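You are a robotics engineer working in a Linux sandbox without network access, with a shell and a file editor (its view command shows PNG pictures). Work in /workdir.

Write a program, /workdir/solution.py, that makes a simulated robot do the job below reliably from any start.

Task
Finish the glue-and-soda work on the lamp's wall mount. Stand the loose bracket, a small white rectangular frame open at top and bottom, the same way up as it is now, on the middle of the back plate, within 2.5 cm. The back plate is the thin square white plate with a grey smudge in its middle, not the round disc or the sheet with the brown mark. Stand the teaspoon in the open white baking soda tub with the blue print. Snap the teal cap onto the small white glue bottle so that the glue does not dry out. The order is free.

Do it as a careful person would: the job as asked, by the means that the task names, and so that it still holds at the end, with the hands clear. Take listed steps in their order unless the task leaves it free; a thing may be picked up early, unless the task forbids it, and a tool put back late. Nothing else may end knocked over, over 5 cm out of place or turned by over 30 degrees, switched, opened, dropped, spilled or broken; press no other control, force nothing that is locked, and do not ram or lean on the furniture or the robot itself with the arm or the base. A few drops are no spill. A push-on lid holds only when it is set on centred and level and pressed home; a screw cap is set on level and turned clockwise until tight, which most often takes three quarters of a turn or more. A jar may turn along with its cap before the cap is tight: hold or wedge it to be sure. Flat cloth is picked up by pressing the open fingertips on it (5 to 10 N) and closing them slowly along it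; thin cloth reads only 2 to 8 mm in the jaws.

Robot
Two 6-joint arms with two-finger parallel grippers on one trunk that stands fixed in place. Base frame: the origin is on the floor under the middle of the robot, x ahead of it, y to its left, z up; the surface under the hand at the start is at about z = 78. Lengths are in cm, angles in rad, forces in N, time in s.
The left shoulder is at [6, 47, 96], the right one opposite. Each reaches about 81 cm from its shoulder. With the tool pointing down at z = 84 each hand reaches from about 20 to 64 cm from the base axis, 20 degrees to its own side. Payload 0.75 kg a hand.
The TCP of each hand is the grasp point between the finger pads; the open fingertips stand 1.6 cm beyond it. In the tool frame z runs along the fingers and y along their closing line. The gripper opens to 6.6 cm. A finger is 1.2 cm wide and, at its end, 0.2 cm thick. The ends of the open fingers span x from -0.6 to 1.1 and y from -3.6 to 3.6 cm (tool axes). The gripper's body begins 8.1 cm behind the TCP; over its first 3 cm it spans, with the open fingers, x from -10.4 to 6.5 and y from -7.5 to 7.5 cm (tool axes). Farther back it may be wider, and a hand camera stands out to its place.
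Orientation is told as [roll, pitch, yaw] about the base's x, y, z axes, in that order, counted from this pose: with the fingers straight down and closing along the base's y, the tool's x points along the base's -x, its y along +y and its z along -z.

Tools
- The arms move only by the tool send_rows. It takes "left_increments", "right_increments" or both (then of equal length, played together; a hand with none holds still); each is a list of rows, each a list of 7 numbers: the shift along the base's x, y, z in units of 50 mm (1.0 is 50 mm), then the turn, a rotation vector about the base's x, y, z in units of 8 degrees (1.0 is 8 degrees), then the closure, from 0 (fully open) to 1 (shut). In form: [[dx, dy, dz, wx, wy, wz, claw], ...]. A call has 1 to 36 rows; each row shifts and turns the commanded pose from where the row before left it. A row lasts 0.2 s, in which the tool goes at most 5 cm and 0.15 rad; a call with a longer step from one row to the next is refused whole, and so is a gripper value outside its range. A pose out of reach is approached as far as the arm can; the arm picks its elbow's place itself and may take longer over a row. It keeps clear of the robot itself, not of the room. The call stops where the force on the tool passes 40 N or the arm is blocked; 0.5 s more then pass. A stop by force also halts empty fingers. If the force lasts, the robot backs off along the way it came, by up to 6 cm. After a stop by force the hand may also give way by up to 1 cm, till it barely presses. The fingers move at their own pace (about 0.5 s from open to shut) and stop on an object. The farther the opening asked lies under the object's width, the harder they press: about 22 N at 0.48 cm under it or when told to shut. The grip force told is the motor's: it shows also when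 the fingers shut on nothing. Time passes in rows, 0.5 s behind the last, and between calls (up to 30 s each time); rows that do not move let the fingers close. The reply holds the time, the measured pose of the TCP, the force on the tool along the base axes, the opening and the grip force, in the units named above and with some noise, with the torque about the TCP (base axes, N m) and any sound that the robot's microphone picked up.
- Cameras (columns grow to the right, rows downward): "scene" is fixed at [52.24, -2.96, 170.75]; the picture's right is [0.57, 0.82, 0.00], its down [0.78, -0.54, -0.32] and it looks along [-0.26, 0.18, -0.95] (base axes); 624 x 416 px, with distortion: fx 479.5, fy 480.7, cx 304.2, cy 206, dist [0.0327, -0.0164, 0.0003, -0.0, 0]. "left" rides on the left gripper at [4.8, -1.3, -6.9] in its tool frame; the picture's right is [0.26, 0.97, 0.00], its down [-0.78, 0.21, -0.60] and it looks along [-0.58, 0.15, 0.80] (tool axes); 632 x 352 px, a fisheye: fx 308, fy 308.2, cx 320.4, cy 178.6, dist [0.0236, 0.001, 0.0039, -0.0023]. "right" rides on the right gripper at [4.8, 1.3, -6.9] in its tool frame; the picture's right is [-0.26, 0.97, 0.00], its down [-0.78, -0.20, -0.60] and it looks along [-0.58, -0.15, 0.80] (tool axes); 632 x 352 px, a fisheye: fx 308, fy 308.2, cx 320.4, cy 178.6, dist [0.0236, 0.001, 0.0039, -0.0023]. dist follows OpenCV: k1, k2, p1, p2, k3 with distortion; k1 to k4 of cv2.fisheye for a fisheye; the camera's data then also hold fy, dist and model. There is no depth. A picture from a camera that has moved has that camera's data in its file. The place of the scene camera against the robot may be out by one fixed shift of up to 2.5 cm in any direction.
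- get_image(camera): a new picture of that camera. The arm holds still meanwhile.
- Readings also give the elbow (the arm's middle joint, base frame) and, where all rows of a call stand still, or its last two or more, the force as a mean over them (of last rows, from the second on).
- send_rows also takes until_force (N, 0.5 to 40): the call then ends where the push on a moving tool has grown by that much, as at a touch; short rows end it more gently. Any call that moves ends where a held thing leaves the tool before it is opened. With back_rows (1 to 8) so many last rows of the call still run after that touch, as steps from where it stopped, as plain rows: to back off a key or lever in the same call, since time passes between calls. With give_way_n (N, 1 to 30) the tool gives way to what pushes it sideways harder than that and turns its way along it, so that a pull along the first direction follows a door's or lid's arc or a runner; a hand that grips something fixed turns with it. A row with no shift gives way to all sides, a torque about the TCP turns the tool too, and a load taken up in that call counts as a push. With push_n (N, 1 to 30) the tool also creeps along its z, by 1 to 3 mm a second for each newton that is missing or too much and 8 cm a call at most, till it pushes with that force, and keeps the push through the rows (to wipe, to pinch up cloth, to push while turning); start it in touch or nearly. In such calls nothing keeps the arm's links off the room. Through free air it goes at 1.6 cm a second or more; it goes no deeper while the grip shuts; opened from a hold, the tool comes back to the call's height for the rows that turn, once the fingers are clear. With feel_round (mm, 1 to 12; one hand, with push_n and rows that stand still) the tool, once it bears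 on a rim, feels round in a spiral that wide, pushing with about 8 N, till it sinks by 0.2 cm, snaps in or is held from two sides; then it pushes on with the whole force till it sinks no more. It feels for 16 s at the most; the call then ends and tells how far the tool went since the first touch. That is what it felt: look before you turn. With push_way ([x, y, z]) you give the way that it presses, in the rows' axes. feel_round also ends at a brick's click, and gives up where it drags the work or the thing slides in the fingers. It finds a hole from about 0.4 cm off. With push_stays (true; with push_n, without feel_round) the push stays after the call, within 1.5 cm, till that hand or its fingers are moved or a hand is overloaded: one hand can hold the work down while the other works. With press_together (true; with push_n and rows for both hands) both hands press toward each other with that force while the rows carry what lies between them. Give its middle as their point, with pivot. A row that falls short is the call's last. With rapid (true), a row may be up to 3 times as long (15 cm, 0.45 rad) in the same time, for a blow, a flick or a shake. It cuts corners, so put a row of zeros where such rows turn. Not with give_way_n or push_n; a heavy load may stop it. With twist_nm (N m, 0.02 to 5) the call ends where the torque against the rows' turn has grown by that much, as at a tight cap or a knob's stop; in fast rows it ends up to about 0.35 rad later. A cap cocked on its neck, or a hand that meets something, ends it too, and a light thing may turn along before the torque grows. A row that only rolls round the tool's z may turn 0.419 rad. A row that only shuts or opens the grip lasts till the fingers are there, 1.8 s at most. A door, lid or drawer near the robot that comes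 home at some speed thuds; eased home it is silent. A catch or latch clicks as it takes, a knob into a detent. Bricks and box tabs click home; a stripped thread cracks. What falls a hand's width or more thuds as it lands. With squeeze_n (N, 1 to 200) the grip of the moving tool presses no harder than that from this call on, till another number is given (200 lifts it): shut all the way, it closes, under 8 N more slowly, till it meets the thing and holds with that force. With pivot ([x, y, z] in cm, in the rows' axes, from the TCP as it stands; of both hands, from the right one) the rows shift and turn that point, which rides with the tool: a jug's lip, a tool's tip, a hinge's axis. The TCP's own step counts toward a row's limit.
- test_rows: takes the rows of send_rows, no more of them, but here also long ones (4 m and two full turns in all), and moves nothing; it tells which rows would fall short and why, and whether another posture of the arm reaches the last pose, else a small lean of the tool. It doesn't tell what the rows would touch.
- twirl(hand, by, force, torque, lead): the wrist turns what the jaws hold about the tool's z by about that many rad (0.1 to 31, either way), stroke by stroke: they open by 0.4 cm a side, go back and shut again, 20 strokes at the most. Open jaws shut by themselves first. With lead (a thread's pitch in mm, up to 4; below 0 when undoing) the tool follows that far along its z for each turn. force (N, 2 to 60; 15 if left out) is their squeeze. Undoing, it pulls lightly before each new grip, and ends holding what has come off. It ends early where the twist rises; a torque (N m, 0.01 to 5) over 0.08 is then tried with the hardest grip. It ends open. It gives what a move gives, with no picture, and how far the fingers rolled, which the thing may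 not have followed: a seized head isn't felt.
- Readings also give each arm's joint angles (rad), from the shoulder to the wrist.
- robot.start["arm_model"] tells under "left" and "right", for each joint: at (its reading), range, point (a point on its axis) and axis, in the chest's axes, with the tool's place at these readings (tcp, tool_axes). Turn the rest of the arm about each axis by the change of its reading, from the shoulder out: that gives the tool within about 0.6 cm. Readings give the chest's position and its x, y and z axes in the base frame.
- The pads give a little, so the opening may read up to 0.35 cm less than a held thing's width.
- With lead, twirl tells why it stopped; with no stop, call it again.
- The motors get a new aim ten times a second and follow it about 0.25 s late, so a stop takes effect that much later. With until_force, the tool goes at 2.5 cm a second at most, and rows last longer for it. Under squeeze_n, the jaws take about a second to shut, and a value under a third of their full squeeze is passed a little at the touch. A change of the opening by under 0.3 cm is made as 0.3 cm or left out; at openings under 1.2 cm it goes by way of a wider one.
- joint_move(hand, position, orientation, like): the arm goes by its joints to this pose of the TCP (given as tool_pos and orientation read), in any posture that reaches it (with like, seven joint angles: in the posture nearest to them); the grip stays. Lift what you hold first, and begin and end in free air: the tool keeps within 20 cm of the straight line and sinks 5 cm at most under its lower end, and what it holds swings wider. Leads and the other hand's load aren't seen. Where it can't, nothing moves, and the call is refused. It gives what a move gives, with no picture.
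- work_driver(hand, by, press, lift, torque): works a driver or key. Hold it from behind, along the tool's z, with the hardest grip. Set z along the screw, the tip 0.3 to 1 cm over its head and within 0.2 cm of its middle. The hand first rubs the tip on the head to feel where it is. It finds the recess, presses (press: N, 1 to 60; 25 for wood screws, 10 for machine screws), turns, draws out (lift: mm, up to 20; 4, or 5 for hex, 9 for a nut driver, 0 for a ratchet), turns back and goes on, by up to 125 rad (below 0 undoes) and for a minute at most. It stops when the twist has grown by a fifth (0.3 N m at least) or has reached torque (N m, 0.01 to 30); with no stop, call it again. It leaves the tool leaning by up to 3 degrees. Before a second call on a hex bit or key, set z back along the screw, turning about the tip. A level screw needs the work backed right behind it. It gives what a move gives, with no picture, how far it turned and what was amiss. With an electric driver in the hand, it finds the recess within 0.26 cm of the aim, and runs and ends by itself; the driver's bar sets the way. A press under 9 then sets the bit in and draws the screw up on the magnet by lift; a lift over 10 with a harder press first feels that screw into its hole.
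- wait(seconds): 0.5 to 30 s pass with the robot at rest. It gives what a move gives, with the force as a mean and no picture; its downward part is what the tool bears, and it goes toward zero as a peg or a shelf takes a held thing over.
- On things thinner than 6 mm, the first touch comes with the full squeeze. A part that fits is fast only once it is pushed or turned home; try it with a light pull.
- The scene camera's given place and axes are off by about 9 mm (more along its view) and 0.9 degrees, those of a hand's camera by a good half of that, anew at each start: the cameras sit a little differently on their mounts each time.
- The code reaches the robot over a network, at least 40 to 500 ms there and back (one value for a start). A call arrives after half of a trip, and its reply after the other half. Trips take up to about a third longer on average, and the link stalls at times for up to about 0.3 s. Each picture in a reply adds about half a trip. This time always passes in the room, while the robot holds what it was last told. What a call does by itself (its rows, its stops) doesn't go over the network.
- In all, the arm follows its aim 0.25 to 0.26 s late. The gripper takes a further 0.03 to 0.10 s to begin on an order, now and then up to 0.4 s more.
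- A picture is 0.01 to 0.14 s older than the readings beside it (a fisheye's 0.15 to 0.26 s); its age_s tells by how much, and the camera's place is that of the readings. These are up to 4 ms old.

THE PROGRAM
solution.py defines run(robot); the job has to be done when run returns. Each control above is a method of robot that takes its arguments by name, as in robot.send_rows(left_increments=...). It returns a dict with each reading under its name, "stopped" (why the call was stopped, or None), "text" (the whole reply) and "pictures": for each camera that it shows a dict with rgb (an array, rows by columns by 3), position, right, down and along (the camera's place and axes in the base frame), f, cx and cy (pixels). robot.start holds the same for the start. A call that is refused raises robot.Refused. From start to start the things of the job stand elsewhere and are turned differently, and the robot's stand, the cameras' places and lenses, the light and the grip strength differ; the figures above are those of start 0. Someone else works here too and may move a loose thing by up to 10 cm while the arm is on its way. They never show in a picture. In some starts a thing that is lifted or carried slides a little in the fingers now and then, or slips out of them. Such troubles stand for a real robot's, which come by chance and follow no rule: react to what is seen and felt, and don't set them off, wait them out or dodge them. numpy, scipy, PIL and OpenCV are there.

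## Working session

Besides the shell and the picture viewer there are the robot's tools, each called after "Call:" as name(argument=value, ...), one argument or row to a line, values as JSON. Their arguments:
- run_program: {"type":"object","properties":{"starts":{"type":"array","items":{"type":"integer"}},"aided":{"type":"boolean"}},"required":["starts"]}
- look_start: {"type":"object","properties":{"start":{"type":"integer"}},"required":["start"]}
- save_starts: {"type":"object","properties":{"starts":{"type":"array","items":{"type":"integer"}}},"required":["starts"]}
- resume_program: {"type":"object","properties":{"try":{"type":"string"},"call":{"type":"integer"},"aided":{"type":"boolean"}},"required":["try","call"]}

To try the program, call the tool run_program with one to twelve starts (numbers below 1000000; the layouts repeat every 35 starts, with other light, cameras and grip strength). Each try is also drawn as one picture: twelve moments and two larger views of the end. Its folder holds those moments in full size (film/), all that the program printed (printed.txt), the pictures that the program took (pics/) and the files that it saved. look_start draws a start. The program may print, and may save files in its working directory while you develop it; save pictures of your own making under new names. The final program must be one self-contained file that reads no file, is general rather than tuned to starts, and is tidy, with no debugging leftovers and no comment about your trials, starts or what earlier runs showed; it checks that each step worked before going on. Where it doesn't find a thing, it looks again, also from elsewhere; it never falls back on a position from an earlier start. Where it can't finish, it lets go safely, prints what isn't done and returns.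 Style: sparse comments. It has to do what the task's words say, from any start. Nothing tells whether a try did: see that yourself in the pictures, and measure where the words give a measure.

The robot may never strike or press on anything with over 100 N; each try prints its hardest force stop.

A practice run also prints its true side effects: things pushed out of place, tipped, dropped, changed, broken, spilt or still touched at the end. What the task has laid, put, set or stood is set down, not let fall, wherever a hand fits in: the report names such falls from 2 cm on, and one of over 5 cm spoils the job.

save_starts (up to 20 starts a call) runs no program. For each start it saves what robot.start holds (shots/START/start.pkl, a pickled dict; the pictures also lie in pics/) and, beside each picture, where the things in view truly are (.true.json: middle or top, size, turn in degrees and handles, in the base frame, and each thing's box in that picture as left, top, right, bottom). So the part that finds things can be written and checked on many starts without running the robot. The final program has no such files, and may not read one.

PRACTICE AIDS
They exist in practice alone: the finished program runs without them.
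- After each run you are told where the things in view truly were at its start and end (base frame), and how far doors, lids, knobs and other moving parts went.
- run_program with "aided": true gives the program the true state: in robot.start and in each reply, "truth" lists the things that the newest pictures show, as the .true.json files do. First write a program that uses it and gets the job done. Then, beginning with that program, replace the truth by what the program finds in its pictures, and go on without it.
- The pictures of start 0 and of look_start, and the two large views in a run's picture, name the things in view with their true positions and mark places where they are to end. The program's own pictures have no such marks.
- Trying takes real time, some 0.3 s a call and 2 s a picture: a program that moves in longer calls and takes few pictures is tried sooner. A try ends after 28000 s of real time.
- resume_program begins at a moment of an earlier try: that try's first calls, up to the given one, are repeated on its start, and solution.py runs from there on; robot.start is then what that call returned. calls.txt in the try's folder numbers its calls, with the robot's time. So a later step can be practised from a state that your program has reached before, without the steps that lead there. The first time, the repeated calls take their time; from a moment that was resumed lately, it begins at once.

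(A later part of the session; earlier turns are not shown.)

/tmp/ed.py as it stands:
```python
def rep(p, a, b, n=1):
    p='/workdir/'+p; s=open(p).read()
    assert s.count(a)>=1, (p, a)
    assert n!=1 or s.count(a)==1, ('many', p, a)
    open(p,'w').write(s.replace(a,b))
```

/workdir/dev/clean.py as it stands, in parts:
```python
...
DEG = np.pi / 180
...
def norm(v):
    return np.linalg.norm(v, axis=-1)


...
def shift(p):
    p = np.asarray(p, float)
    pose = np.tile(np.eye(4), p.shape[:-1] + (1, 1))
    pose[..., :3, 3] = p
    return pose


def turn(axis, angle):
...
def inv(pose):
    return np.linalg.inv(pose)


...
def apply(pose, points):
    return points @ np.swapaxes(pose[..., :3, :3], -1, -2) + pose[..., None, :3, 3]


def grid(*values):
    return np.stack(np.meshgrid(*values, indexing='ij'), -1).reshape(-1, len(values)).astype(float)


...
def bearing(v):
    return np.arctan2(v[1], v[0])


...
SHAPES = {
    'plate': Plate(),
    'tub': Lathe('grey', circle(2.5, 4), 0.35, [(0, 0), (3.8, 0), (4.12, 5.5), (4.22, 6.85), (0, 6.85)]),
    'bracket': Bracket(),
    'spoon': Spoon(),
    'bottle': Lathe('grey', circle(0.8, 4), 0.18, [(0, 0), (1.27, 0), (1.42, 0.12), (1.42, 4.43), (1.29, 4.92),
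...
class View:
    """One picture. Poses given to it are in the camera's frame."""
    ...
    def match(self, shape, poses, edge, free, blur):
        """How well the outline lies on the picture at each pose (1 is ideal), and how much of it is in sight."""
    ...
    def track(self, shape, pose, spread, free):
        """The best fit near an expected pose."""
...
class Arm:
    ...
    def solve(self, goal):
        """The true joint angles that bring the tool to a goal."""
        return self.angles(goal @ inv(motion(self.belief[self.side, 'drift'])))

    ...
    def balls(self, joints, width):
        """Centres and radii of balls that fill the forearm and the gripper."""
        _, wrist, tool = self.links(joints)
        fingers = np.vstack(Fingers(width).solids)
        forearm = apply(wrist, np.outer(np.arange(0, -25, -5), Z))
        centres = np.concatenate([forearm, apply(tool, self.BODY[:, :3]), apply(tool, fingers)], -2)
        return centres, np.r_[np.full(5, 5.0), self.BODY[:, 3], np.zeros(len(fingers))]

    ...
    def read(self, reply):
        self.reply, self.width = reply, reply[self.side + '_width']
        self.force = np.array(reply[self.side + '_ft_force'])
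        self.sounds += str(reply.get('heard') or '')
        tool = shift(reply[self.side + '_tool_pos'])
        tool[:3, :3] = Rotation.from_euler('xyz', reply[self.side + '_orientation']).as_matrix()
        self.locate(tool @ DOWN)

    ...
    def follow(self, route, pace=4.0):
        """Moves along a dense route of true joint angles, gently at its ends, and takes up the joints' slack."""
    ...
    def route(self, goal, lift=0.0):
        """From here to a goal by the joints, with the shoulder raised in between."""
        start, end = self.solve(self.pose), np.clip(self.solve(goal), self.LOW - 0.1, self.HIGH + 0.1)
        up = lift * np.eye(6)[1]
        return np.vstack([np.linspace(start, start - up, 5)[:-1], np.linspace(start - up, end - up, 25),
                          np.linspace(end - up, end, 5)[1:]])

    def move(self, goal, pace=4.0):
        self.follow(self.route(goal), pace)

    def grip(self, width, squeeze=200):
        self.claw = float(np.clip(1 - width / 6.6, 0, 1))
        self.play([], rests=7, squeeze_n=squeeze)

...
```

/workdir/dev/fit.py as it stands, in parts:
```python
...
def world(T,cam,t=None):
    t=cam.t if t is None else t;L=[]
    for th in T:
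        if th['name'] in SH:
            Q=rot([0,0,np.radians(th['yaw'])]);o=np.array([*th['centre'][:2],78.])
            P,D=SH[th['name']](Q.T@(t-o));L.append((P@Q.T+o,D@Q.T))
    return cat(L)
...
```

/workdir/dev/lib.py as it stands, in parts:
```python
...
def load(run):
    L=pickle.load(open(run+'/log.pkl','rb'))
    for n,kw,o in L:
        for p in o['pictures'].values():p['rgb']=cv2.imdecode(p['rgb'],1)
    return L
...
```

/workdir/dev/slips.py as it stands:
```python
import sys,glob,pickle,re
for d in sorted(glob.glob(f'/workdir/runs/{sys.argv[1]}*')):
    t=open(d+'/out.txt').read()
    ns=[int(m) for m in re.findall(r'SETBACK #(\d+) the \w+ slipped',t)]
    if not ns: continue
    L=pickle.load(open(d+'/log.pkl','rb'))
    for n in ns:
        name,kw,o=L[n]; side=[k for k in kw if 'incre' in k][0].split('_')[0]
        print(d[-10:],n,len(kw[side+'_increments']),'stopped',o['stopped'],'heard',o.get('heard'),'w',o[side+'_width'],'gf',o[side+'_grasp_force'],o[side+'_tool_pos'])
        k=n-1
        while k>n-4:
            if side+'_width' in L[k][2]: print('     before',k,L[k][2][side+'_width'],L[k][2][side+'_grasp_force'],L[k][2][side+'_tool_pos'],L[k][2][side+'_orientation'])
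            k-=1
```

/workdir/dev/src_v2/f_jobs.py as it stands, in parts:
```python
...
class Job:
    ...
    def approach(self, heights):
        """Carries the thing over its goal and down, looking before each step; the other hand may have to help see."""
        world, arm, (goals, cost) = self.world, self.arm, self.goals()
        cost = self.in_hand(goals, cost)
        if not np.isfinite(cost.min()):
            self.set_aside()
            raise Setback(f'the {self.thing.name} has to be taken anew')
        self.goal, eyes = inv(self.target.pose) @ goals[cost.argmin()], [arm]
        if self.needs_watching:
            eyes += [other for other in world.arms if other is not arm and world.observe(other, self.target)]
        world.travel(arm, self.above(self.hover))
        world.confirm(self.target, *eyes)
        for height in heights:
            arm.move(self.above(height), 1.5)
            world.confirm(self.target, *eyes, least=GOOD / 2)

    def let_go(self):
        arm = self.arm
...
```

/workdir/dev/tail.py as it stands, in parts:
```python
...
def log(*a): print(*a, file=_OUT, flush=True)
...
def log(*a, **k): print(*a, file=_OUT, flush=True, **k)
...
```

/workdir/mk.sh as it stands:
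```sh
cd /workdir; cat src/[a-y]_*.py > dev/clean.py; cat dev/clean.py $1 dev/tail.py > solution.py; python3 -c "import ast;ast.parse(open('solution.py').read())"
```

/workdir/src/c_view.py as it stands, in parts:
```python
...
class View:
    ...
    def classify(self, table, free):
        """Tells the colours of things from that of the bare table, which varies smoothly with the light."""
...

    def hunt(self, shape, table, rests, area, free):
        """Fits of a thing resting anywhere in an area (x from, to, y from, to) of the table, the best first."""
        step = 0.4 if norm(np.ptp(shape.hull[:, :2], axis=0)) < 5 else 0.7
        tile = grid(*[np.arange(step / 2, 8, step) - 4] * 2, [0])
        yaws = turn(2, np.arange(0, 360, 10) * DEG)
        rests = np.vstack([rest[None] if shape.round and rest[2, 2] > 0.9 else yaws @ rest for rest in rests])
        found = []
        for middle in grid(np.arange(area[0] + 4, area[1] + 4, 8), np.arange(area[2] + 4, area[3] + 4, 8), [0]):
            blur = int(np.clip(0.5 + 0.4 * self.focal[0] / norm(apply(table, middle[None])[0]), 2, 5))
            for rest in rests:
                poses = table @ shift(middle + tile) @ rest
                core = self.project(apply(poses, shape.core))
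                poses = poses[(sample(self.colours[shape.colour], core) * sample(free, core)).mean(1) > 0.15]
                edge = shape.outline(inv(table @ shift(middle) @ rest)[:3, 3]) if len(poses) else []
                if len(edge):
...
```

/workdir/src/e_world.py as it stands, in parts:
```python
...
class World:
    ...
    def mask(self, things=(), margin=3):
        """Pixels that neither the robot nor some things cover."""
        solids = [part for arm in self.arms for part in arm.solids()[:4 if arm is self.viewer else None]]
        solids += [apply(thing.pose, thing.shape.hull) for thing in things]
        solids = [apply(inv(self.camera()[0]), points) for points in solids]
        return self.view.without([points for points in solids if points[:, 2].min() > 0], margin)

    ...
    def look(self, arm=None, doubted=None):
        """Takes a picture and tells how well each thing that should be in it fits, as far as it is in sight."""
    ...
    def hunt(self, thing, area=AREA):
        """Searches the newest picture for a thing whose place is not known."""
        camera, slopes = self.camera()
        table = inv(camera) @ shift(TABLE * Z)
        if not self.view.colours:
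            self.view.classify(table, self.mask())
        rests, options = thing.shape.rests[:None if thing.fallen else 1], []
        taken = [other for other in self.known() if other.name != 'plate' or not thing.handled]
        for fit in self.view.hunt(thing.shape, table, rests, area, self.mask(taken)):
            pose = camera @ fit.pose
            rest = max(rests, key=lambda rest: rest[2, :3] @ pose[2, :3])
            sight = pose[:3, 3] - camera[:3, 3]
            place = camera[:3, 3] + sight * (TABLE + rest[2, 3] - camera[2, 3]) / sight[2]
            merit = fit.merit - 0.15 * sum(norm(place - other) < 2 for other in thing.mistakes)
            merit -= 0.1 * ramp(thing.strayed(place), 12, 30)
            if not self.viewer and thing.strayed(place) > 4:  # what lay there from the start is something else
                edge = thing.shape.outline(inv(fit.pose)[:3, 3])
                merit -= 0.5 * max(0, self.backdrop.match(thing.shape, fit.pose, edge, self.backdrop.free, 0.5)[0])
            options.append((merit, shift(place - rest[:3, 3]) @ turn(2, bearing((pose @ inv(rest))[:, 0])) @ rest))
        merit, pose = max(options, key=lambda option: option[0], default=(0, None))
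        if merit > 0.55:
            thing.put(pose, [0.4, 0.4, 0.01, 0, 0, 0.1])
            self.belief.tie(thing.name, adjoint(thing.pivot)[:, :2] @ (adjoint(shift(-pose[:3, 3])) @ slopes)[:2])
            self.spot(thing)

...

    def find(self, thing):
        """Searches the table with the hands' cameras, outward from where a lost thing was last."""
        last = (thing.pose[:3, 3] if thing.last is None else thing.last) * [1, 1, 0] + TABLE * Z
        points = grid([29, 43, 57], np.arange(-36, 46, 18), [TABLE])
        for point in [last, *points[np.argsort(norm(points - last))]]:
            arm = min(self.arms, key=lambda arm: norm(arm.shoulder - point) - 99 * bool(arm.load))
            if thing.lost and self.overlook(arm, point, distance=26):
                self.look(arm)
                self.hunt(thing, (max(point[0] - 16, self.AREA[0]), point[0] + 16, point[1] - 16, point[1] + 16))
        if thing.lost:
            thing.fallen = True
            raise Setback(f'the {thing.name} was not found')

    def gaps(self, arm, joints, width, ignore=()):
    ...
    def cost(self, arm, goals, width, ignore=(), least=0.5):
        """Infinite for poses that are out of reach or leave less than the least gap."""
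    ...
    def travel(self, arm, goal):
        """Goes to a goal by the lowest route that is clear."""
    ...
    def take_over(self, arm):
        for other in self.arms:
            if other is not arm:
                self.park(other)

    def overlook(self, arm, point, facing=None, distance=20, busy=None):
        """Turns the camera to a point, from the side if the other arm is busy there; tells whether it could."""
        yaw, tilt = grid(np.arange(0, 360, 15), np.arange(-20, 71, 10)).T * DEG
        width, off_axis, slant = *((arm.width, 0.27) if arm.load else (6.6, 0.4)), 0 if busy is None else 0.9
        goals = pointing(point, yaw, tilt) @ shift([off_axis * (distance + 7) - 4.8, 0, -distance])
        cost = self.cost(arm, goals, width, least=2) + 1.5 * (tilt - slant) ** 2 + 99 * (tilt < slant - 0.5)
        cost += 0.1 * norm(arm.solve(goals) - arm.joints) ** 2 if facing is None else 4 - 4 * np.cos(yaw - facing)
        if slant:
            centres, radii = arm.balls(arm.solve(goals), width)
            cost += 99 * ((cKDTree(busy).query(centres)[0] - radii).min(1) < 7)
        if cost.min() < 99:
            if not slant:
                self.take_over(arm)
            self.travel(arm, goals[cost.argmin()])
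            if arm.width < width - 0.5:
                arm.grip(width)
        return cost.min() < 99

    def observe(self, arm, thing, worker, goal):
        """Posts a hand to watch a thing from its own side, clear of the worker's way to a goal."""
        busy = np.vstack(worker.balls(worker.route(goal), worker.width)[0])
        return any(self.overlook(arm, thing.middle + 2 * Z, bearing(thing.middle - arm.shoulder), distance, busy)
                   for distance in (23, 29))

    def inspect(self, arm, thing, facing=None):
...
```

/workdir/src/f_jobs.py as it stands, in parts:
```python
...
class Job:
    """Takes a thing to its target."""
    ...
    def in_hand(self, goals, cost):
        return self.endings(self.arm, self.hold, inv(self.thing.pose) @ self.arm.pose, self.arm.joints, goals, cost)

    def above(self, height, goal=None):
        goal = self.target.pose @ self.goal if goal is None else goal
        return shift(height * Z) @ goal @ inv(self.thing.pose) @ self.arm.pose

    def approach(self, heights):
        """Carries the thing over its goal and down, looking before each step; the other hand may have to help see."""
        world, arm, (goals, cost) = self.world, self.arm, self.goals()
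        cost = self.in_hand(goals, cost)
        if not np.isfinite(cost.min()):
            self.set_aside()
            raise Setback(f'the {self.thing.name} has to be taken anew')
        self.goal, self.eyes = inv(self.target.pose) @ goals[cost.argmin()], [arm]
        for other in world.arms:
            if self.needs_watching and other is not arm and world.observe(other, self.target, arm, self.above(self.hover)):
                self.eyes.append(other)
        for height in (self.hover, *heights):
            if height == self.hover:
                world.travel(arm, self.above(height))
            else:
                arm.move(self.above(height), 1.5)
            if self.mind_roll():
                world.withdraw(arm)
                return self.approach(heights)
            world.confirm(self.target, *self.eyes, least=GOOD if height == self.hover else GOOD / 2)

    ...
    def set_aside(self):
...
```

```bash
cd /workdir && python3 dev/slips.py 017_start7 | cut -c1-220; python3 - <<'E'
import pickle
L=pickle.load(open('/workdir/runs/017_start7/log.pkl','rb'))
for n in (133,134,136,137,159,160,253,254,256):
    o=L[n][2];print(n,o.get('time'),o.get('right_width'),o.get('right_grasp_force'),o.get('stopped'),o.get('heard'))
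E
python3 dev/pv.py runs/017_start 	/tmp/a.png 3 0.7 7/130 7/135 7/156 7/169 7/255 7/279
```

```text
017_start7 137 23 stopped stopped in row 5 (right hand): the held thing left the tool; the commanded pose is now the measured one heard None w 0.0 gf 19.8 [39.25, -23.34, 86.0]
     before 136 0.55 13.0 [37.11, -24.98, 82.67] [-0.013, -0.244, -1.311]
     before 134 0.55 13.0 [37.03, -25.06, 82.51] [-0.018, -0.246, -1.309]
017_start7 160 5 stopped stopped in row 4 (right hand): the held thing left the tool; the commanded pose is now the measured one heard None w 0.0 gf 0.0 [36.74, -17.43, 82.08]
     before 159 0.7 20.6 [36.88, -17.24, 80.22] [0.003, -0.281, 1.784]
     before 158 1.82 0.1 [36.83, -17.43, 80.15] [0.007, -0.278, 1.784]
     before 157 1.82 0.1 [36.85, -17.66, 80.88] [0.003, -0.277, 1.785]
017_start7 210 5 stopped stopped in row 4 (right hand): the held thing left the tool; the commanded pose is now the measured one heard None w 0.0 gf 1.6 [36.54, -17.83, 82.57]
     before 209 0.73 10.2 [36.69, -17.69, 80.11] [-0.005, -0.281, 1.962]
     before 208 1.78 0.0 [36.66, -17.77, 80.08] [-0.004, -0.281, 1.962]
     before 207 1.78 0.1 [36.77, -17.93, 80.74] [-0.002, -0.288, 1.948]
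017_start7 232 5 stopped stopped in row 3 (right hand): the held thing left the tool; the commanded pose is now the measured one heard None w 0.0 gf 20.7 [37.02, -17.34, 82.01]
     before 231 0.46 13.0 [37.2, -17.27, 80.45] [-0.007, -0.283, 1.73]
     before 230 1.81 0.0 [37.03, -17.41, 80.35] [0.002, -0.279, 1.728]
     before 229 1.81 0.1 [37.11, -17.69, 80.86] [0.003, -0.277, 1.728]
017_start7 256 30 stopped stopped in row 14 (right hand): the held thing left the tool; the commanded pose is now the measured one heard None w 0.0 gf 20.7 [39.54, -22.16, 84.21]
     before 254 0.54 13.5 [37.68, -21.25, 82.44] [-0.012, 0.012, -1.482]
     before 253 0.55 14.0 [37.44, -21.13, 79.7] [-0.011, 0.012, -1.478]
133 246.8 0.55 13.2 None None
134 248.8 0.55 13.0 None None
136 253.4 0.55 13.0 None None
137 255.6 0.0 19.8 stopped in row 5 (right hand): the held thing left the tool; the commanded pose is now the measured one None
159 302.8 0.7 20.6 None None
160 304.7 0.0 0.0 stopped in row 4 (right hand): the held thing left the tool; the commanded pose is now the measured one None
253 527.2 0.55 14.0 None None
254 529.2 0.54 13.5 None None
256 563.5 0.0 20.7 stopped in row 14 (right hand): the held thing left the tool; the commanded pose is now the measured one None
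```

View /tmp/a.png

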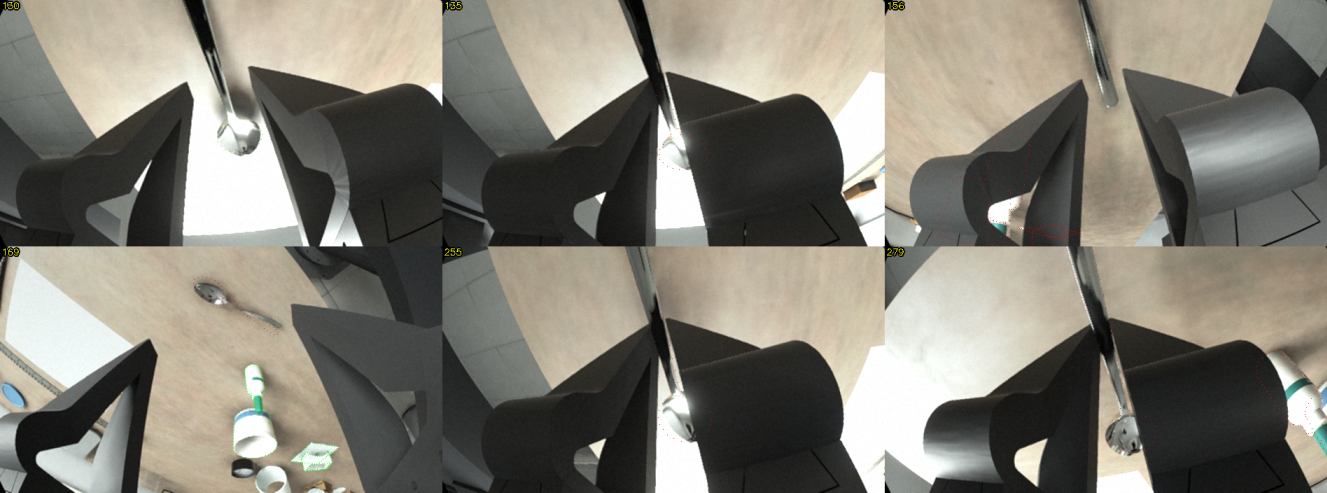

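```bash
cd /workdir && cat > dev/gripstat.py <<'E'
import sys,glob,re,pickle
import numpy as np
for d in sorted(g for p in sys.argv[1:] for g in glob.glob(f'/workdir/runs/{p}*')):
    t=open(d+'/out.txt').read()
    for part in t.split('PLAN spoon')[1:]:
        h=re.match(r' (\w+) hold (\d+).*?tool z \[(.*?)\]',part)
        m=re.search(r'#(\d+) [lr] n=0 \[(.*?)\] w (0\.\d+) ',part)
        if not m:continue
        rest=part[m.end():]
        held=re.findall(r'held spoon est \[(.*?)\] tilt ([\d.]+) true \[(.*?)\] (\d+)',rest)
        s=re.search(r'SETBACK #(\d+) the spoon slipped',rest);r='ROLLED' in rest
        print(d.split('/')[-1].ljust(12),'h',h.group(2),'tz',h.group(3).split()[-1].ljust(5),'z',m.group(2).split()[-1].ljust(5),'w',m.group(3).ljust(4),'tilt',held[0][3].rjust(2) if held else ' -','ROLL' if r else '',f'DROP+{int(s.group(1))-int(m.group(1))}' if s else '')
E
python3 dev/gripstat.py 011 014 016 017 | paste - - | column -t -s$'\t'; python3 - <<'E'
import pickle,numpy as np
C=pickle.load(open('/workdir/runs/017_start7/cams.pkl','rb'))
print([(n,round(C[n][1]['spoon'][2,2],1)) for n in sorted(C) if n>138 and C[n] and 'spoon' in C[n][1]][:50:2])
E
```

```text
[(145, np.float64(-1.0)), (150, np.float64(-1.0)), (154, np.float64(-1.0)), (167, np.float64(-1.0)), (173, np.float64(-1.0)), (179, np.float64(-1.0)), (195, np.float64(-1.0)), (200, np.float64(-1.0)), (204, np.float64(-1.0)), (217, np.float64(-1.0)), (222, np.float64(-1.0)), (226, np.float64(-1.0)), (239, np.float64(1.0)), (244, np.float64(1.0)), (248, np.float64(1.0)), (255, np.float64(1.0)), (265, np.float64(1.0)), (270, np.float64(1.0)), (274, np.float64(1.0)), (282, np.float64(0.3)), (285, np.float64(0.3)), (288, np.float64(0.3)), (291, np.float64(0.3)), (294, np.float64(0.3)), (302, np.float64(0.3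))]bash: column: command not found
```

```bash
cd /workdir && python3 dev/gripstat.py 011 014 016 017 | sed 's/_start/_/; s/  */ /g' | paste -d'|' - -; cat dev/lib.py | head -50
```

```text
011_14 h 0 tz -0.97 z 105.94 w 0.0 tilt 2 |011_14 h 0 tz -0.97 z 79.42 w 0.62 tilt 1 
011_15 h 0 tz -0.97 z 79.74 w 0.67 tilt - DROP+1|011_15 h 0 tz -0.97 z 79.77 w 0.64 tilt - DROP+1
011_15 h 0 tz -0.97 z 79.81 w 0.64 tilt 18 |011_16 h 0 tz -0.87 z 105.86 w 0.0 tilt 0 
011_17 h 0 tz -0.87 z 79.6 w 0.67 tilt 4 |011_18 h 0 tz -1. z 79.41 w 0.64 tilt 0 
011_19 h 0 tz -1. z 79.56 w 0.67 tilt - ROLL DROP+5|011_19 h 2 tz -0.85 z 79.99 w 0.65 tilt - DROP+1
011_19 h 1 tz -0.98 z 79.64 w 0.62 tilt 175 DROP+4|011_19 h 0 tz -0.87 z 79.37 w 0.62 tilt 19 
011_20 h 0 tz -0.97 z 105.89 w 0.0 tilt 3 DROP+27|011_20 h 0 tz -0.97 z 79.74 w 0.67 tilt 1 
011_21 h 0 tz -0.97 z 79.53 w 0.63 tilt 1 |011_22 h 0 tz -1. z 79.51 w 0.66 tilt 0 
011_23 h 0 tz -1. z 105.92 w 0.0 tilt 1 |014_14 h 0 tz -0.97 z 105.93 w 0.0 tilt 5 
014_15 h 1 tz -0.97 z 79.72 w 0.54 tilt 12 |014_19 h 1 tz -0.97 z 105.68 w 0.0 tilt - 
014_19 h 1 tz -0.97 z 79.74 w 0.55 tilt 13 |014_20 h 1 tz -0.87 z 105.91 w 0.0 tilt 8 
014_24 h 1 tz -0.97 z 79.76 w 0.54 tilt 6 DROP+4|014_24 h 1 tz -0.97 z 79.73 w 0.54 tilt 4 
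014_27 h 0 tz -0.97 z 106.03 w 0.0 tilt - |014_27 h 0 tz -0.97 z 79.73 w 0.61 tilt - DROP+1
014_27 h 0 tz -0.97 z 79.8 w 0.61 tilt 10 |014_28 h 4 tz -0.98 z 79.68 w 0.57 tilt 7 
014_34 h 1 tz -0.87 z 105.74 w 0.0 tilt 2 |014_34 h 2 tz -0.87 z 79.72 w 0.68 tilt 5 
016_19 h 1 tz -1. z 105.67 w 0.0 tilt 13 |016_25 h 1 tz -0.87 z 79.65 w 0.55 tilt 11 
016_26 h 1 tz -0.87 z 105.76 w 0.0 tilt 0 |016_27 h 0 tz -0.97 z 106.03 w 0.0 tilt 14 
016_29 h 1 tz -1. z 79.43 w 0.54 tilt 7 |016_30 h 2 tz -0.97 z 79.38 w 0.5 tilt 1 
016_31 h 1 tz -0.97 z 105.73 w 0.0 tilt 6 |016_32 h 1 tz -0.97 z 105.82 w 0.0 tilt 3 
016_33 h 1 tz -0.97 z 79.55 w 0.56 tilt 12 |017_14 h 1 tz -1. z 105.86 w 0.0 tilt 1 
017_20 h 1 tz -0.87 z 104.87 w 0.0 tilt 1 |017_22 h 1 tz -0.97 z 79.71 w 0.59 tilt 3 
017_32 h 1 tz -0.97 z 79.49 w 0.55 tilt 2 |017_34 h 3 tz -0.85 z 79.37 w 0.65 tilt 11 
017_7 h 1 tz -0.97 z 79.67 w 0.55 tilt 14 DROP+4|017_7 h 3 tz -0.97 z 79.98 w 0.7 tilt - DROP+1
017_7 h 3 tz -0.97 z 79.95 w 0.73 tilt - DROP+1|017_7 h 3 tz -0.97 z 80.18 w 0.46 tilt - DROP+1
017_7 h 1 tz -1. z 79.44 w 0.55 tilt 18 DROP+3|017_7 h 0 tz -1. z 79.62 w 0.62 tilt 14 
import glob,pickle,json,sys,time
exec(''.join(open(f).read() for f in sorted(glob.glob('/workdir/src/[a-y]_*.py'))))
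np.set_printoptions(precision=2,suppress=True,linewidth=200)
NAMES={'plate':'back plate','tub':'soda tub','bracket':'bracket box','bottle':'instant glue bottle','cap':'glue cap','spoon':'teaspoon'}
def truth(s):
    T={}
    for k in (s%35,s%35+35):
      for c in ['scene','left','right']:
        try:
          for t in json.load(open(f'/workdir/shots/{k}/pics/000_{c}.true.json'))['things']:T.setdefault(t['name'],t)
        except FileNotFoundError:pass
    return T
def tpose(n,t): return shift([*t['centre'][:2],78])@turn(2,(t['yaw']+90*(n=='bracket'))*DEG)
def draw(rgb,uvs,s=2):
    im=cv2.resize(rgb,None,fx=s,fy=s,interpolation=cv2.INTER_CUBIC)
    for uv,c in zip(uvs,[(255,0,0),(0,255,0),(0,0,255),(255,255,0),(255,0,255),(0,255,255)]*5):
        for u in uv:
            if np.abs(u).max()<2000:cv2.circle(im,tuple(np.round((u+.5)*s-.5).astype(int)),1 if s>2 else 0,c,-1)
    return im
def mont(ims,cols,out,scale=1):
    h=max(i.shape[0] for i in ims);w=max(i.shape[1] for i in ims)
    M=np.zeros(((len(ims)+cols-1)//cols*h,cols*w,3),np.uint8)
    for k,i in enumerate(ims): M[k//cols*h:k//cols*h+i.shape[0],k%cols*w:k%cols*w+i.shape[1]]=i
    if scale!=1:M=cv2.resize(M,None,fx=scale,fy=scale,interpolation=cv2.INTER_AREA if scale<1 else cv2.INTER_CUBIC)
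    cv2.imwrite(out,M[...,::-1])
def crop(rgb,uv,size=200,extra=()):
    lo,hi=uv.min(0),uv.max(0);c=(lo+hi)/2;r=max((hi-lo).max()/2+8,16);k=size/(2*r)
    M=np.array([[k,0,size/2-k*c[0]],[0,k,size/2-k*c[1]]]);im=cv2.warpAffine(rgb,M,(size,size),flags=cv2.INTER_CUBIC)
    for pts,col in zip([uv[::2],*extra],[(255,0,0),(0,255,0),(0,0,255)]):
        for u in pts*k+M[:,2]:
            if np.abs(u).max()<5000:cv2.circle(im,tuple(np.round(u).astype(int)),1,col,-1)
    return im
def label(im,t): cv2.putText(im,t,(2,12),0,.42,(0,0,0),3);cv2.putText(im,t,(2,12),0,.42,(255,255,0),1);return im
def load(run):
    L=pickle.load(open(run+'/log.pkl','rb'))
    for n,kw,o in L:
        for p in o['pictures'].values():p['rgb']=cv2.imdecode(p['rgb'],1)
    return L
def scenes():
    out=[]
    for s in (0,3,12,26):out.append((s,dict(pickle.load(open(f'runs/004_start{s}/log.pkl','rb')))['park']['pictures']['scene'],None))
    seen=set()
    for r in sorted(glob.glob('runs/*_start*/log.pkl')):
        s=int(r.split('start')[1].split('/')[0])
        if int(r[5:8])<6 or s in seen:continue
        seen.add(s);L=pickle.load(open(r,'rb'))
        p=next(o['pictures']['scene'] for n,kw,o in L[1:] if 'scene' in o['pictures']);p['rgb']=cv2.imdecode(p['rgb'],1);out.append((s,p,None))
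    for s in range(40):out.append((s,pickle.load(open(f'shots/{s}/start.pkl','rb'))['pictures']['scene'],{t['name'] for t in json.load(open(f'shots/{s}/pics/000_scene.true.json'))['things']}))
    return out
```

```bash
cd /workdir && cat > dev/t_flip.py <<'E'
import sys,re
sys.path.insert(0,'/workdir/dev')
from lib import *
S=SHAPES['spoon']
def sight(L,C,n):
    p=dict(list(L[n][2]['pictures'].values())[0]);p['rgb']=cv2.imdecode(p['rgb'],1);v=View(p)
    cam,poses,m=C[n];free=np.unpackbits(m)[:v.free.size].reshape(v.free.shape).astype(np.float32)
    return v,inv(cam),free
for d in sys.argv[1:]:
    d='/workdir/runs/'+d
    L=pickle.load(open(d+'/log.pkl','rb'));C=pickle.load(open(d+'/cams.pkl','rb'));o=[]
    for n in sorted(C):
        if not C[n] or 'spoon' not in C[n][1]:continue
        T={t['name']:t for t in L[n][2].get('truth') or []}.get('teaspoon');P=C[n][1]['spoon']
        if not T or T['centre'][2]>79.2 or 'scene' in L[n][2]['pictures']:continue
        v,eye,free=sight(L,C,n);e=inv(eye)[:3,3]
        flat=shift([*P[:2,3],78])@turn(2,bearing(P[:,0]));l=apply(inv(flat),e[None])[0]
        if not 17<norm(l)<36:continue
        f=[v.track(S,eye@flat@r,np.diag([.4,.4,.2,.15,.02,.06])**2,free) for r in S.rests]
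        if not all(f) or f[0].seen<.8:continue
        o.append(f"{n} t{T['tilt']} side{np.arctan2(abs(l[1]),l[2])/DEG:.0f} {f[0].merit:.2f}/{f[1].merit:.2f}")
    print(d[-11:],'; '.join(o[:16]))
E
python3 dev/t_flip.py 017_start7 011_start19 011_start15 014_start24 014_start27 016_start25 016_start30 016_start33
```

```text
/017_start7 53 t0 side7 0.59/0.53; 115 t0 side1 0.63/0.59; 121 t0 side18 0.68/0.51; 147 t18 side16 0.63/0.57; 169 t13 side16 0.65/0.42; 175 t13 side16 0.65/0.44; 181 t13 side16 0.65/0.41; 197 t13 side17 0.64/0.45; 219 t13 side18 0.62/0.44; 241 t0 side13 0.68/0.54; 265 t13 side18 0.64/0.52; 268 t13 side5 0.60/0.53
011_start19 51 t0 side30 0.58/0.39; 60 t0 side46 0.50/0.28; 104 t0 side1 0.65/0.61; 117 t18 side1 0.67/0.64; 120 t18 side4 0.62/0.48; 144 t176 side1 0.52/0.57; 147 t176 side8 0.42/0.55; 166 t176 side4 0.52/0.56; 191 t18 side19 0.60/0.45
011_start15 98 t0 side14 0.67/0.64; 101 t0 side6 0.63/0.50; 120 t0 side14 0.66/0.63; 123 t0 side6 0.64/0.52; 142 t18 side14 0.63/0.64; 145 t18 side6 0.60/0.47
014_start24 55 t0 side3 0.60/0.60; 73 t0 side26 0.60/0.41; 75 t0 side27 0.63/0.42; 93 t0 side2 0.61/0.59; 95 t0 side17 0.59/0.50; 97 t0 side19 0.56/0.43; 99 t0 side20 0.56/0.39; 117 t0 side11 0.59/0.58; 142 t0 side12 0.58/0.58
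014_start27 116 t0 side12 0.67/0.61; 120 t0 side4 0.68/0.61; 133 t5 side11 0.67/0.59; 136 t5 side4 0.66/0.47; 155 t13 side10 0.68/0.65; 158 t13 side5 0.60/0.50
016_start25 118 t0 side13 0.62/0.57
016_start30 95 t0 side10 0.74/0.66; 103 t0 side20 0.69/0.60
016_start33 106 t0 side9 0.67/0.61
```

```bash
cd /workdir && python3 - <<'E'
import sys; sys.path.insert(0,'/tmp')
from ed import rep
rep('src/e_world.py','''    def overlook(self, arm, point, facing=None, distance=20, busy=None):
        """Turns the camera to a point, from the side if the other arm is busy there; tells whether it could."""
        yaw, tilt = grid(np.arange(0, 360, 15), np.arange(-20, 71, 10)).T * DEG
        width, off_axis, slant = *((arm.width, 0.27) if arm.load else (6.6, 0.4)), 0 if busy is None else 0.9
''','''    def overlook(self, arm, point, facing=None, distance=20, slant=0, busy=None):
        """Turns the camera to a point, clear of the places where the other arm is busy; tells whether it could."""
        yaw, tilt = grid(np.arange(0, 360, 15), np.arange(-20, 71, 10)).T * DEG
        width, off_axis = (arm.width, 0.27) if arm.load else (6.6, 0.4)
''')
rep('src/e_world.py','''        if slant:
            centres, radii = arm.balls(arm.solve(goals), width)
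            cost += 99 * ((cKDTree(busy).query(centres)[0] - radii).min(1) < 7)
        if cost.min() < 99:
            if not slant:
                self.take_over(arm)
''','''        for share in (0.4, 0.6, 0.8, 1) if busy else ():
            centres, radii = arm.balls(arm.joints + share * (arm.solve(goals) - arm.joints), width)
            cost += 99 * ((busy.query(centres, distance_upper_bound=15)[0] - radii).min(1) < 9)
        if cost.min() < 99:
            if not busy:
                self.take_over(arm)
''')
rep('src/e_world.py','''        busy = np.vstack(worker.balls(worker.route(goal), worker.width)[0])
        return any(self.overlook(arm, thing.middle + 2 * Z, bearing(thing.middle - arm.shoulder), distance, busy)
                   for distance in (23, 29))
''','''        busy = cKDTree(np.vstack(worker.balls(worker.route(goal)[::8], worker.width)[0]))
        return any(self.overlook(arm, thing.middle + 2 * Z, bearing(thing.middle - arm.shoulder), distance, 0.9, busy)
                   for distance in (23, 29))
''')
rep('src/e_world.py','''        for point in [last, *points[np.argsort(norm(points - last))]]:
            arm = min(self.arms, key=lambda arm: norm(arm.shoulder - point) - 99 * bool(arm.load))
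            if thing.lost and self.overlook(arm, point, distance=26):
                self.look(arm)
                self.hunt(thing, (max(point[0] - 16, self.AREA[0]), point[0] + 16, point[1] - 16, point[1] + 16))
        if thing.lost:
''','''        for point in [last, *points[np.argsort(norm(points - last))]]:
            arm = self.nearest(point)
            if thing.lost and self.overlook(arm, point, distance=26):
                self.look(arm)
                self.hunt(thing, (max(point[0] - 16, self.AREA[0]), point[0] + 16, point[1] - 16, point[1] + 16))
        if thing.fallen and not thing.lost and not thing.holder:
            self.examine(thing)
        if thing.lost:
''')
rep('src/e_world.py','''    def find(self, thing):
''','''    def nearest(self, point):
        return min(self.arms, key=lambda arm: norm(arm.shoulder - point) - 99 * bool(arm.load))

    def examine(self, thing):
        """Which way up a fallen thing lies shows only from its side."""
        point, across = thing.middle, thing.pose[:3, 1]
        arm = self.nearest(point)
        if self.overlook(arm, point, bearing(across * np.sign(across @ (point - arm.shoulder))), slant=0.3):
            thing.lost = True
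            self.look(arm)
            self.hunt(thing, np.repeat(point[:2], 2) + (-3.9, 3.9, -3.9, 3.9))

    def find(self, thing):
''')
rep('src/e_world.py','''        for fit in self.view.hunt(thing.shape, table, rests, area, self.mask(taken)):
            pose = camera @ fit.pose
            rest = max(rests, key=lambda rest: rest[2, :3] @ pose[2, :3])
''','''        free = self.mask(taken)
        for rest, fit in [(rest, fit) for rest in rests for fit in self.view.hunt(thing.shape, table, rest, area, free)]:
            pose = camera @ fit.pose
''')
rep('src/c_view.py',"def hunt(self, shape, table, rests, area, free):","def hunt(self, shape, table, rest, area, free):")
rep('src/c_view.py','''        yaws = turn(2, np.arange(0, 360, 10) * DEG)
        rests = np.vstack([rest[None] if shape.round and rest[2, 2] > 0.9 else yaws @ rest for rest in rests])
''','''        rests = turn(2, np.arange(0, 1 if shape.round and rest[2, 2] > 0.9 else 360, 10) * DEG) @ rest
''')
rep('src/f_jobs.py','''        cost = self.in_hand(goals, cost)
        if not np.isfinite(cost.min()):
            self.set_aside()''','''        cost = self.in_hand(goals, cost)
        world.take_over(arm)
        if not np.isfinite(cost.min()):
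            self.set_aside()''')
rep('src/f_jobs.py','''        for other in world.arms:
            if self.needs_watching and other is not arm and world.observe(other, self.target, arm, self.above(self.hover)):
                self.eyes.append(other)
        for height in (self.hover, *heights):
            if height == self.hover:
                world.travel(arm, self.above(height))
            else:
                arm.move(self.above(height), 1.5)
''','''        world.travel(arm, self.above(self.hover))
        for other in world.arms:
            if self.needs_watching and other is not arm and world.observe(other, self.target, arm, self.above(0)):
                self.eyes.append(other)
        for height in (self.hover, *heights):
            arm.move(self.above(height), 1.5)
''')
E
sh mk.sh; grep -n "\.hunt(" dev/t_hunt*.py | head; python3 -c "
from scipy.spatial import cKDTree
print(bool(cKDTree([[0,0,0]])))"
cat > dev/t_flip2.py <<'E'
import sys,re
sys.path.insert(0,'/workdir/dev')
from lib import *
S=SHAPES['spoon']
for d,ns in (('017_start7',(121,147,169,175,197,219,241,265)),('011_start19',(51,60,147,191)),('014_start24',(73,75,97,99)),('016_start30',(103,))):
    d='/workdir/runs/'+d
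    L=pickle.load(open(d+'/log.pkl','rb'));C=pickle.load(open(d+'/cams.pkl','rb'));o=[]
    for n in ns:
        p=dict(list(L[n][2]['pictures'].values())[0]);p['rgb']=cv2.imdecode(p['rgb'],1);v=View(p)
        cam,poses,m=C[n];free=np.unpackbits(m)[:v.free.size].reshape(v.free.shape).astype(np.float32)
        table=inv(cam)@shift(78*Z);v.classify(table,free);pt=poses['spoon'][:2,3];t0=time.time()
        f=[v.hunt(S,table,r,np.repeat(pt,2)+(-3.9,3.9,-3.9,3.9),free) for r in S.rests]
        o.append(f'{n} '+'/'.join(f'{x[0].merit:.2f}' if x else '-' for x in f))
    print(d[-11:],'; '.join(o),round(time.time()-t0,1))
E
python3 dev/t_flip2.py
```

```text
dev/t_hunt.py:8:        fits=v.hunt(sh,inv(v.pose)@shift([0,0,78]),[np.eye(4)],(21,69,-44,46),v.free);tp=tpose(n,T[NAMES[n]])
True
/017_start7 121 0.86/0.77; 147 0.83/0.80; 169 0.82/0.75; 175 0.82/0.76; 197 0.82/0.76; 219 0.82/0.77; 241 0.86/0.78; 265 0.82/0.77 0.2
011_start19 51 0.80/0.68; 60 0.65/0.54; 147 0.59/0.79; 191 0.81/0.72 0.2
014_start24 73 0.80/0.72; 75 0.69/0.63; 97 0.79/0.75; 99 0.73/0.70 0.2
016_start30 103 0.87/0.80 0.2
```

```bash
cd /workdir && cat > dev/x_drop.py <<'E'

_ap0 = Job.approach
def _drop(j, heights):
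    if not getattr(j, 'dropped', 0):
        j.dropped = 1
        r = j.arm.route(j.above(j.hover), 0.05); j.arm.follow(r[:14])
        load, j.arm.load = j.arm.load, None
        j.arm.grip(j.hold.opening)
        j.arm.load = load; j.arm.grip(0)
    return _ap0(j, heights)
Job.approach = _drop
E
sh mk.sh dev/x_drop.py
```

```text
(no output)
```

Call:
run_program(
  starts=[7,25,29,31],
  aided=true,
)

```text
start 7: the program ran to its end; ended at 85 s after 42 calls; force stops 0; side effects: bracket is still touched; picture: runs/018_start7/film.png
truly, at the start (base frame, cm): bracket box middle [45.2, 15.6, 80.0], turned -90.0 degrees; back plate middle [50.2, 25.2, 78.1], turned 25.0 degrees; teaspoon middle [37.5, -25.4, 78.7], turned -74.0 degrees; soda tub middle [52.7, -0.9, 81.5], turned 169.0 degrees; instant glue bottle middle [44.0, -11.2, 82.3], turned -163.0 degrees; glue cap middle [38.0, 10.0, 79.4], turned -90.0 degrees
truly, at the end (base frame, cm): bracket box middle [44.2, 10.6, 82.2], turned -91.0 degrees; back plate middle [50.2, 25.2, 78.1], turned 25.0 degrees; teaspoon middle [37.5, -25.4, 78.7], turned -74.0 degrees; soda tub middle [52.7, -0.9, 81.5], turned 169.0 degrees; instant glue bottle middle [44.0, -11.2, 82.3], turned -163.0 degrees; glue cap middle [38.0, 10.0, 79.4], turned -90.0 degrees; small powder cup middle [67.3, 12.8, 79.6], turned -90.0 degrees; pipe lamp body middle [65.8, 26.0, 83.6], turned -114.0 degrees; drawing compass middle [63.2, -63.5, 78.6], turned 0.0 degrees; pencil middle [63.7, -58.5, 78.4], turned 4.0 degrees; eraser middle [79.0, -16.0, 78.6], turned -20.0 degrees
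stand the bracket on the back plate: the bracket is not where it was expected
er
    self.approach((2, 1, 0.4))
    ~~~~~~~~~~~~~^^^^^^^^^^^^^
  File "solution.py", line 1375, in g
    out = f(self, *a, **k); after(self, out, *a, **k); return out
  File "solution.py", line 1344, in _drop
    r = j.arm.route(j.above(j.hover), 0.05); j.arm.follow(r[:14])
                    ~~~~~~~^^^^^^^^^
  File "solution.py", line 1061, in above
    goal = self.target.pose @ self.goal if goal is None else goal
           ~~~~~~~~~~~~~~~~~^~~~~~~~~~~
ValueError: matmul: Input operand 1 does not have enough dimensions (has 0, gufunc core with signature (n?,k),(k,m?)->(n?,m?) requires 1)

start 25: the program ran to its end; ended at 64 s after 29 calls; force stops 0; side effects: bracket is still touched; picture: runs/018_start25/film.png
truly, at the start (base frame, cm): bracket box middle [29.1, 6.1, 80.0], turned -90.0 degrees; back plate middle [40.2, 21.4, 78.1], turned 79.0 degrees; teaspoon middle [46.6, -21.6, 78.7], turned 58.0 degrees; soda tub middle [50.8, -6.9, 81.5], turned 118.0 degrees; instant glue bottle middle [39.7, 3.2, 82.3], turned 135.0 degrees; glue cap middle [33.0, 0.0, 79.4], turned -90.0 degrees; pipe lamp body middle [60.8, 16.0, 83.6], turned -114.0 degrees; marked pipe middle [57.0, 43.0, 84.8], turned -90.0 degrees; small powder cup middle [62.3, 2.8, 79.6], turned -90.0 degrees
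truly, at the end (base frame, cm): bracket box middle [29.1, 6.1, 82.6], turned -90.0 degrees; back plate middle [40.2, 21.4, 78.1], turned 79.0 degrees; teaspoon middle [46.6, -21.6, 78.7], turned 58.0 degrees; soda tub middle [50.8, -6.9, 81.5], turned 118.0 degrees; instant glue bottle middle [39.7, 3.2, 82.3], turned 135.0 degrees; glue cap middle [33.0, 0.0, 79.4], turned -90.0 degrees; small powder cup middle [62.3, 2.8, 79.6], turned -90.0 degrees; pipe lamp body middle [60.8, 16.0, 83.6], turned -114.0 degrees; paper sheet middle [60.5, -50.0, 78.0], its own corners [[49.7, -35.3, 78.0], [50.3, -65.0, 78.0], [71.3, -64.7, 78.0], [70.7, -35.0, 78.0]], 100% lying open; pencil middle [58.7, -68.5, 78.4], turned 4.0 degrees; drawing compass middle [58.2, -73.5, 78.6], turned 0.0 degrees
er
    self.approach((2, 1, 0.4))
    ~~~~~~~~~~~~~^^^^^^^^^^^^^
  File "solution.py", line 1375, in g
    out = f(self, *a, **k); after(self, out, *a, **k); return out
  File "solution.py", line 1344, in _drop
    r = j.arm.route(j.above(j.hover), 0.05); j.arm.follow(r[:14])
                    ~~~~~~~^^^^^^^^^
  File "solution.py", line 1061, in above
    goal = self.target.pose @ self.goal if goal is None else goal
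           ~~~~~~~~~~~~~~~~~^~~~~~~~~~~
ValueError: matmul: Input operand 1 does not have enough dimensions (has 0, gufunc core with signature (n?,k),(k,m?)->(n?,m?) requires 1)

start 29: the program ran to its end; ended at 78 s after 42 calls; force stops 0; side effects: bracket is still touched; picture: runs/018_start29/film.png
truly, at the start (base frame, cm): bracket box middle [29.3, 29.4, 80.0], turned -90.0 degrees; back plate middle [43.0, 15.8, 78.1], turned -99.0 degrees; teaspoon middle [48.7, -13.7, 78.7], turned -82.0 degrees; soda tub middle [59.6, -3.1, 81.5], turned 60.0 degrees; instant glue bottle middle [37.7, -6.6, 82.3], turned 51.0 degrees; glue cap middle [33.0, 5.0, 79.4], turned -90.0 degrees; pipe lamp body middle [60.8, 21.0, 83.6], turned -114.0 degrees; small powder cup middle [62.3, 7.8, 79.6], turned -90.0 degrees
truly, at the end (base frame, cm): bracket box middle [31.6, 22.0, 82.8], turned -91.0 degrees; back plate middle [43.0, 15.8, 78.1], turned -99.0 degrees; teaspoon middle [48.7, -13.7, 78.7], turned -82.0 degrees; soda tub middle [59.6, -3.1, 81.5], turned 60.0 degrees; instant glue bottle middle [37.7, -6.6, 82.3], turned 51.0 degrees; glue cap middle [33.0, 5.0, 79.4], turned -90.0 degrees; pipe lamp body middle [60.8, 21.0, 83.6], turned -114.0 degrees; small powder cup middle [62.3, 7.8, 79.6], turned -90.0 degrees; pencil middle [58.7, -63.5, 78.4], turned 4.0 degrees; drawing compass middle [58.2, -68.5, 78.6], turned 0.0 degrees; paper sheet middle [60.5, -45.0, 78.0], its own corners [[49.7, -30.3, 78.0], [50.3, -60.0, 78.0], [71.3, -59.7, 78.0], [70.7, -30.0, 78.0]], 100% lying open; compass leg middle [59.6, -70.9, 78.6], turned to 12.0 degrees (shut 0.0, open 75.0)
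truly, parts that move: compass leg turns from 0 (shut) to 75 (open) degrees: 12 at the start, 12 to 12 on the way, 12 at the end
stand the bracket on the back plate: the bracket is not where it was expected
er
    self.approach((2, 1, 0.4))
    ~~~~~~~~~~~~~^^^^^^^^^^^^^
  File "solution.py", line 1375, in g
    out = f(self, *a, **k); after(self, out, *a, **k); return out
  File "solution.py", line 1344, in _drop
    r = j.arm.route(j.above(j.hover), 0.05); j.arm.follow(r[:14])
                    ~~~~~~~^^^^^^^^^
  File "solution.py", line 1061, in above
    goal = self.target.pose @ self.goal if goal is None else goal
           ~~~~~~~~~~~~~~~~~^~~~~~~~~~~
ValueError: matmul: Input operand 1 does not have enough dimensions (has 0, gufunc core with signature (n?,k),(k,m?)->(n?,m?) requires 1)

start 31: the program ran to its end; ended at 163 s after 75 calls; force stops 0; side effects: glue/cap is still touched; picture: runs/018_start31/film.png
truly, at the start (base frame, cm): bracket box middle [47.4, 5.6, 80.0], turned -90.0 degrees; back plate middle [42.0, 25.0, 78.1], turned -158.0 degrees; teaspoon middle [55.7, -17.5, 78.7], turned -14.0 degrees; soda tub middle [51.4, -5.0, 81.5], turned -90.0 degrees; instant glue bottle middle [33.3, -4.8, 82.3], turned 6.0 degrees; glue cap middle [38.0, 0.0, 79.4], turned -90.0 degrees; pipe lamp body middle [65.8, 16.0, 83.6], turned -114.0 degrees
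truly, at the end (base frame, cm): bracket box middle [46.3, 5.4, 80.0], turned -87.0 degrees; back plate middle [42.0, 25.0, 78.1], turned -158.0 degrees; teaspoon middle [55.7, -17.5, 78.7], turned -14.0 degrees; soda tub middle [51.4, -5.0, 81.5], turned -90.0 degrees; glue cap middle [37.9, -0.1, 81.7], turned -90.0 degrees; small powder cup middle [67.3, 2.8, 79.6], turned -90.0 degrees; pipe lamp body middle [65.8, 16.0, 83.6], turned -114.0 degrees
stand the bracket on the back plate: the bracket slipped out of the fingers
stand the bracket on the back plate: the bracket was not found
stand the bracket on the back plate: the bracket was not found
stand the bracket on the back plate: the bracket was not found
stand the bracket on the back plate: the bracket was not found
iver
    self.approach((3.6, 2.8))
    ~~~~~~~~~~~~~^^^^^^^^^^^^
  File "solution.py", line 1375, in g
    out = f(self, *a, **k); after(self, out, *a, **k); return out
  File "solution.py", line 1344, in _drop
    r = j.arm.route(j.above(j.hover), 0.05); j.arm.follow(r[:14])
                    ~~~~~~~^^^^^^^^^
  File "solution.py", line 1061, in above
    goal = self.target.pose @ self.goal if goal is None else goal
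           ~~~~~~~~~~~~~~~~~^~~~~~~~~~~
ValueError: matmul: Input operand 1 does not have enough dimensions (has 0, gufunc core with signature (n?,k),(k,m?)->(n?,m?) requires 1)
```

```bash
cd /workdir && sed 's/  */ /g' runs/018_start31/out.txt | awk '/^#2[3-9] /{p=1} p{print} /#4[0-2] /{exit}' | cut -c1-170 | head -50; python3 dev/slips.py 018 | cut -c1-200
```

```text
#23 l n=2 [44.81 4.45 83.16] w 5.17 F [-12.7 15.4 1.7] err [-0.12 -0.03 -0.16] 0.3
#24 LOOK left +pla 0.73/0.5/1 +tub 0.17/0.3/1 +bra 0.65/1.0/0
#25 l n=1 [45.43 4.38 82.58] w 5.17 F [-4.1 2.9 3.7] err [ 0.3 -0.1 0.13] 0.6
#26 l n=2 [45.15 4.56 81.93] w 5.17 F [-1.3 2.1 3.1] err [-0.14 0.08 0.06] 0.5
#27 l n=0 [45.12 4.57 81.88] w 3.95 F [ 1.9 -2.9 4.8] 

SETBACK #28 the bracket slipped out of the fingers
#29 l n=0 [45.02 4.73 84.53] w 5.19 F [ 2.4 -2.1 1.1] 
#30 l n=4 [44.86 4.88 88.98] w 5.19 F [-1. 1.3 -7.3] err [-0.17 0.15 -1.65] 1.6
#31 l n=20 [ 30.19 51.64 106.68] w 5.19 F [10.5 2.2 3.3] err [ 0.17 -0.35 1.73] 2.1
#32 LOOK scene +pla 0.88/1.0/0 +tub 0.71/1.0/0 +spo 0.62/1.0/0 +bot 0.54/1.0/0 +cap 0.77/1.0/0
 TRUE MOVE bracket ([47.4, 5.6, 80.0], 0) -> [46.3, 5.4, 80.0] 0 hand
HUNT bracket [46.08 4.29 78. ] [46.3, 5.4, 80.0]
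#33 l n=16 [46. 16.75 95.65] w 5.19 F [-13.9 9.7 -0.8] err [-0.08 -0.01 -1.1 ] 1.5
#34 l n=0 [46.17 16.64 95.72] w 6.59 F [-12.9 8.8 -3.2] 
#35 LOOK left +tub 0.40/1.0/1
HUNT bracket False [46.3, 5.4, 80.0]

SETBACK #35 the bracket was not found
#36 l n=16 [ 30.06 52.14 106.06] w 6.59 F [12. 1.6 5. ] err [-0.02 0.15 1.09] 1.6
#37 LOOK scene +pla 0.88/1.0/0 +tub 0.72/1.0/0 +spo 0.62/1.0/0 +bot 0.54/1.0/0 +cap 0.78/1.0/0
HUNT bracket [46.13 4.28 78. ] [46.3, 5.4, 80.0]
#38 l n=16 [45.93 16.8 95.62] w 6.59 F [-14.1 8.3 -1.3] err [-0.21 0.04 -1.12] 1.9
#39 LOOK left +tub 0.37/1.0/7 +cap 0.52/0.4/4
HUNT bracket False [46.3, 5.4, 80.0]

SETBACK #39 the bracket was not found
#40 l n=16 [ 30.18 51.82 106.14] w 6.59 F [11. 0.7 3.4] err [ 0.19 -0.1 1.02] 1.8
18_start31 28 6 stopped stopped in row 6 (left hand): the held thing left the tool; the commanded pose is now the measured one heard None w 0.0 gf 21.8 [45.96, 6.32, 84.45]
     before 27 3.95 28.2 [46.04, 6.14, 81.75] [0.084, -0.281, -0.047]
     before 26 5.17 0.0 [46.07, 6.12, 81.8] [0.084, -0.283, -0.049]
     before 25 5.17 0.0 [46.36, 5.94, 82.45] [0.082, -0.295, -0.063]
```

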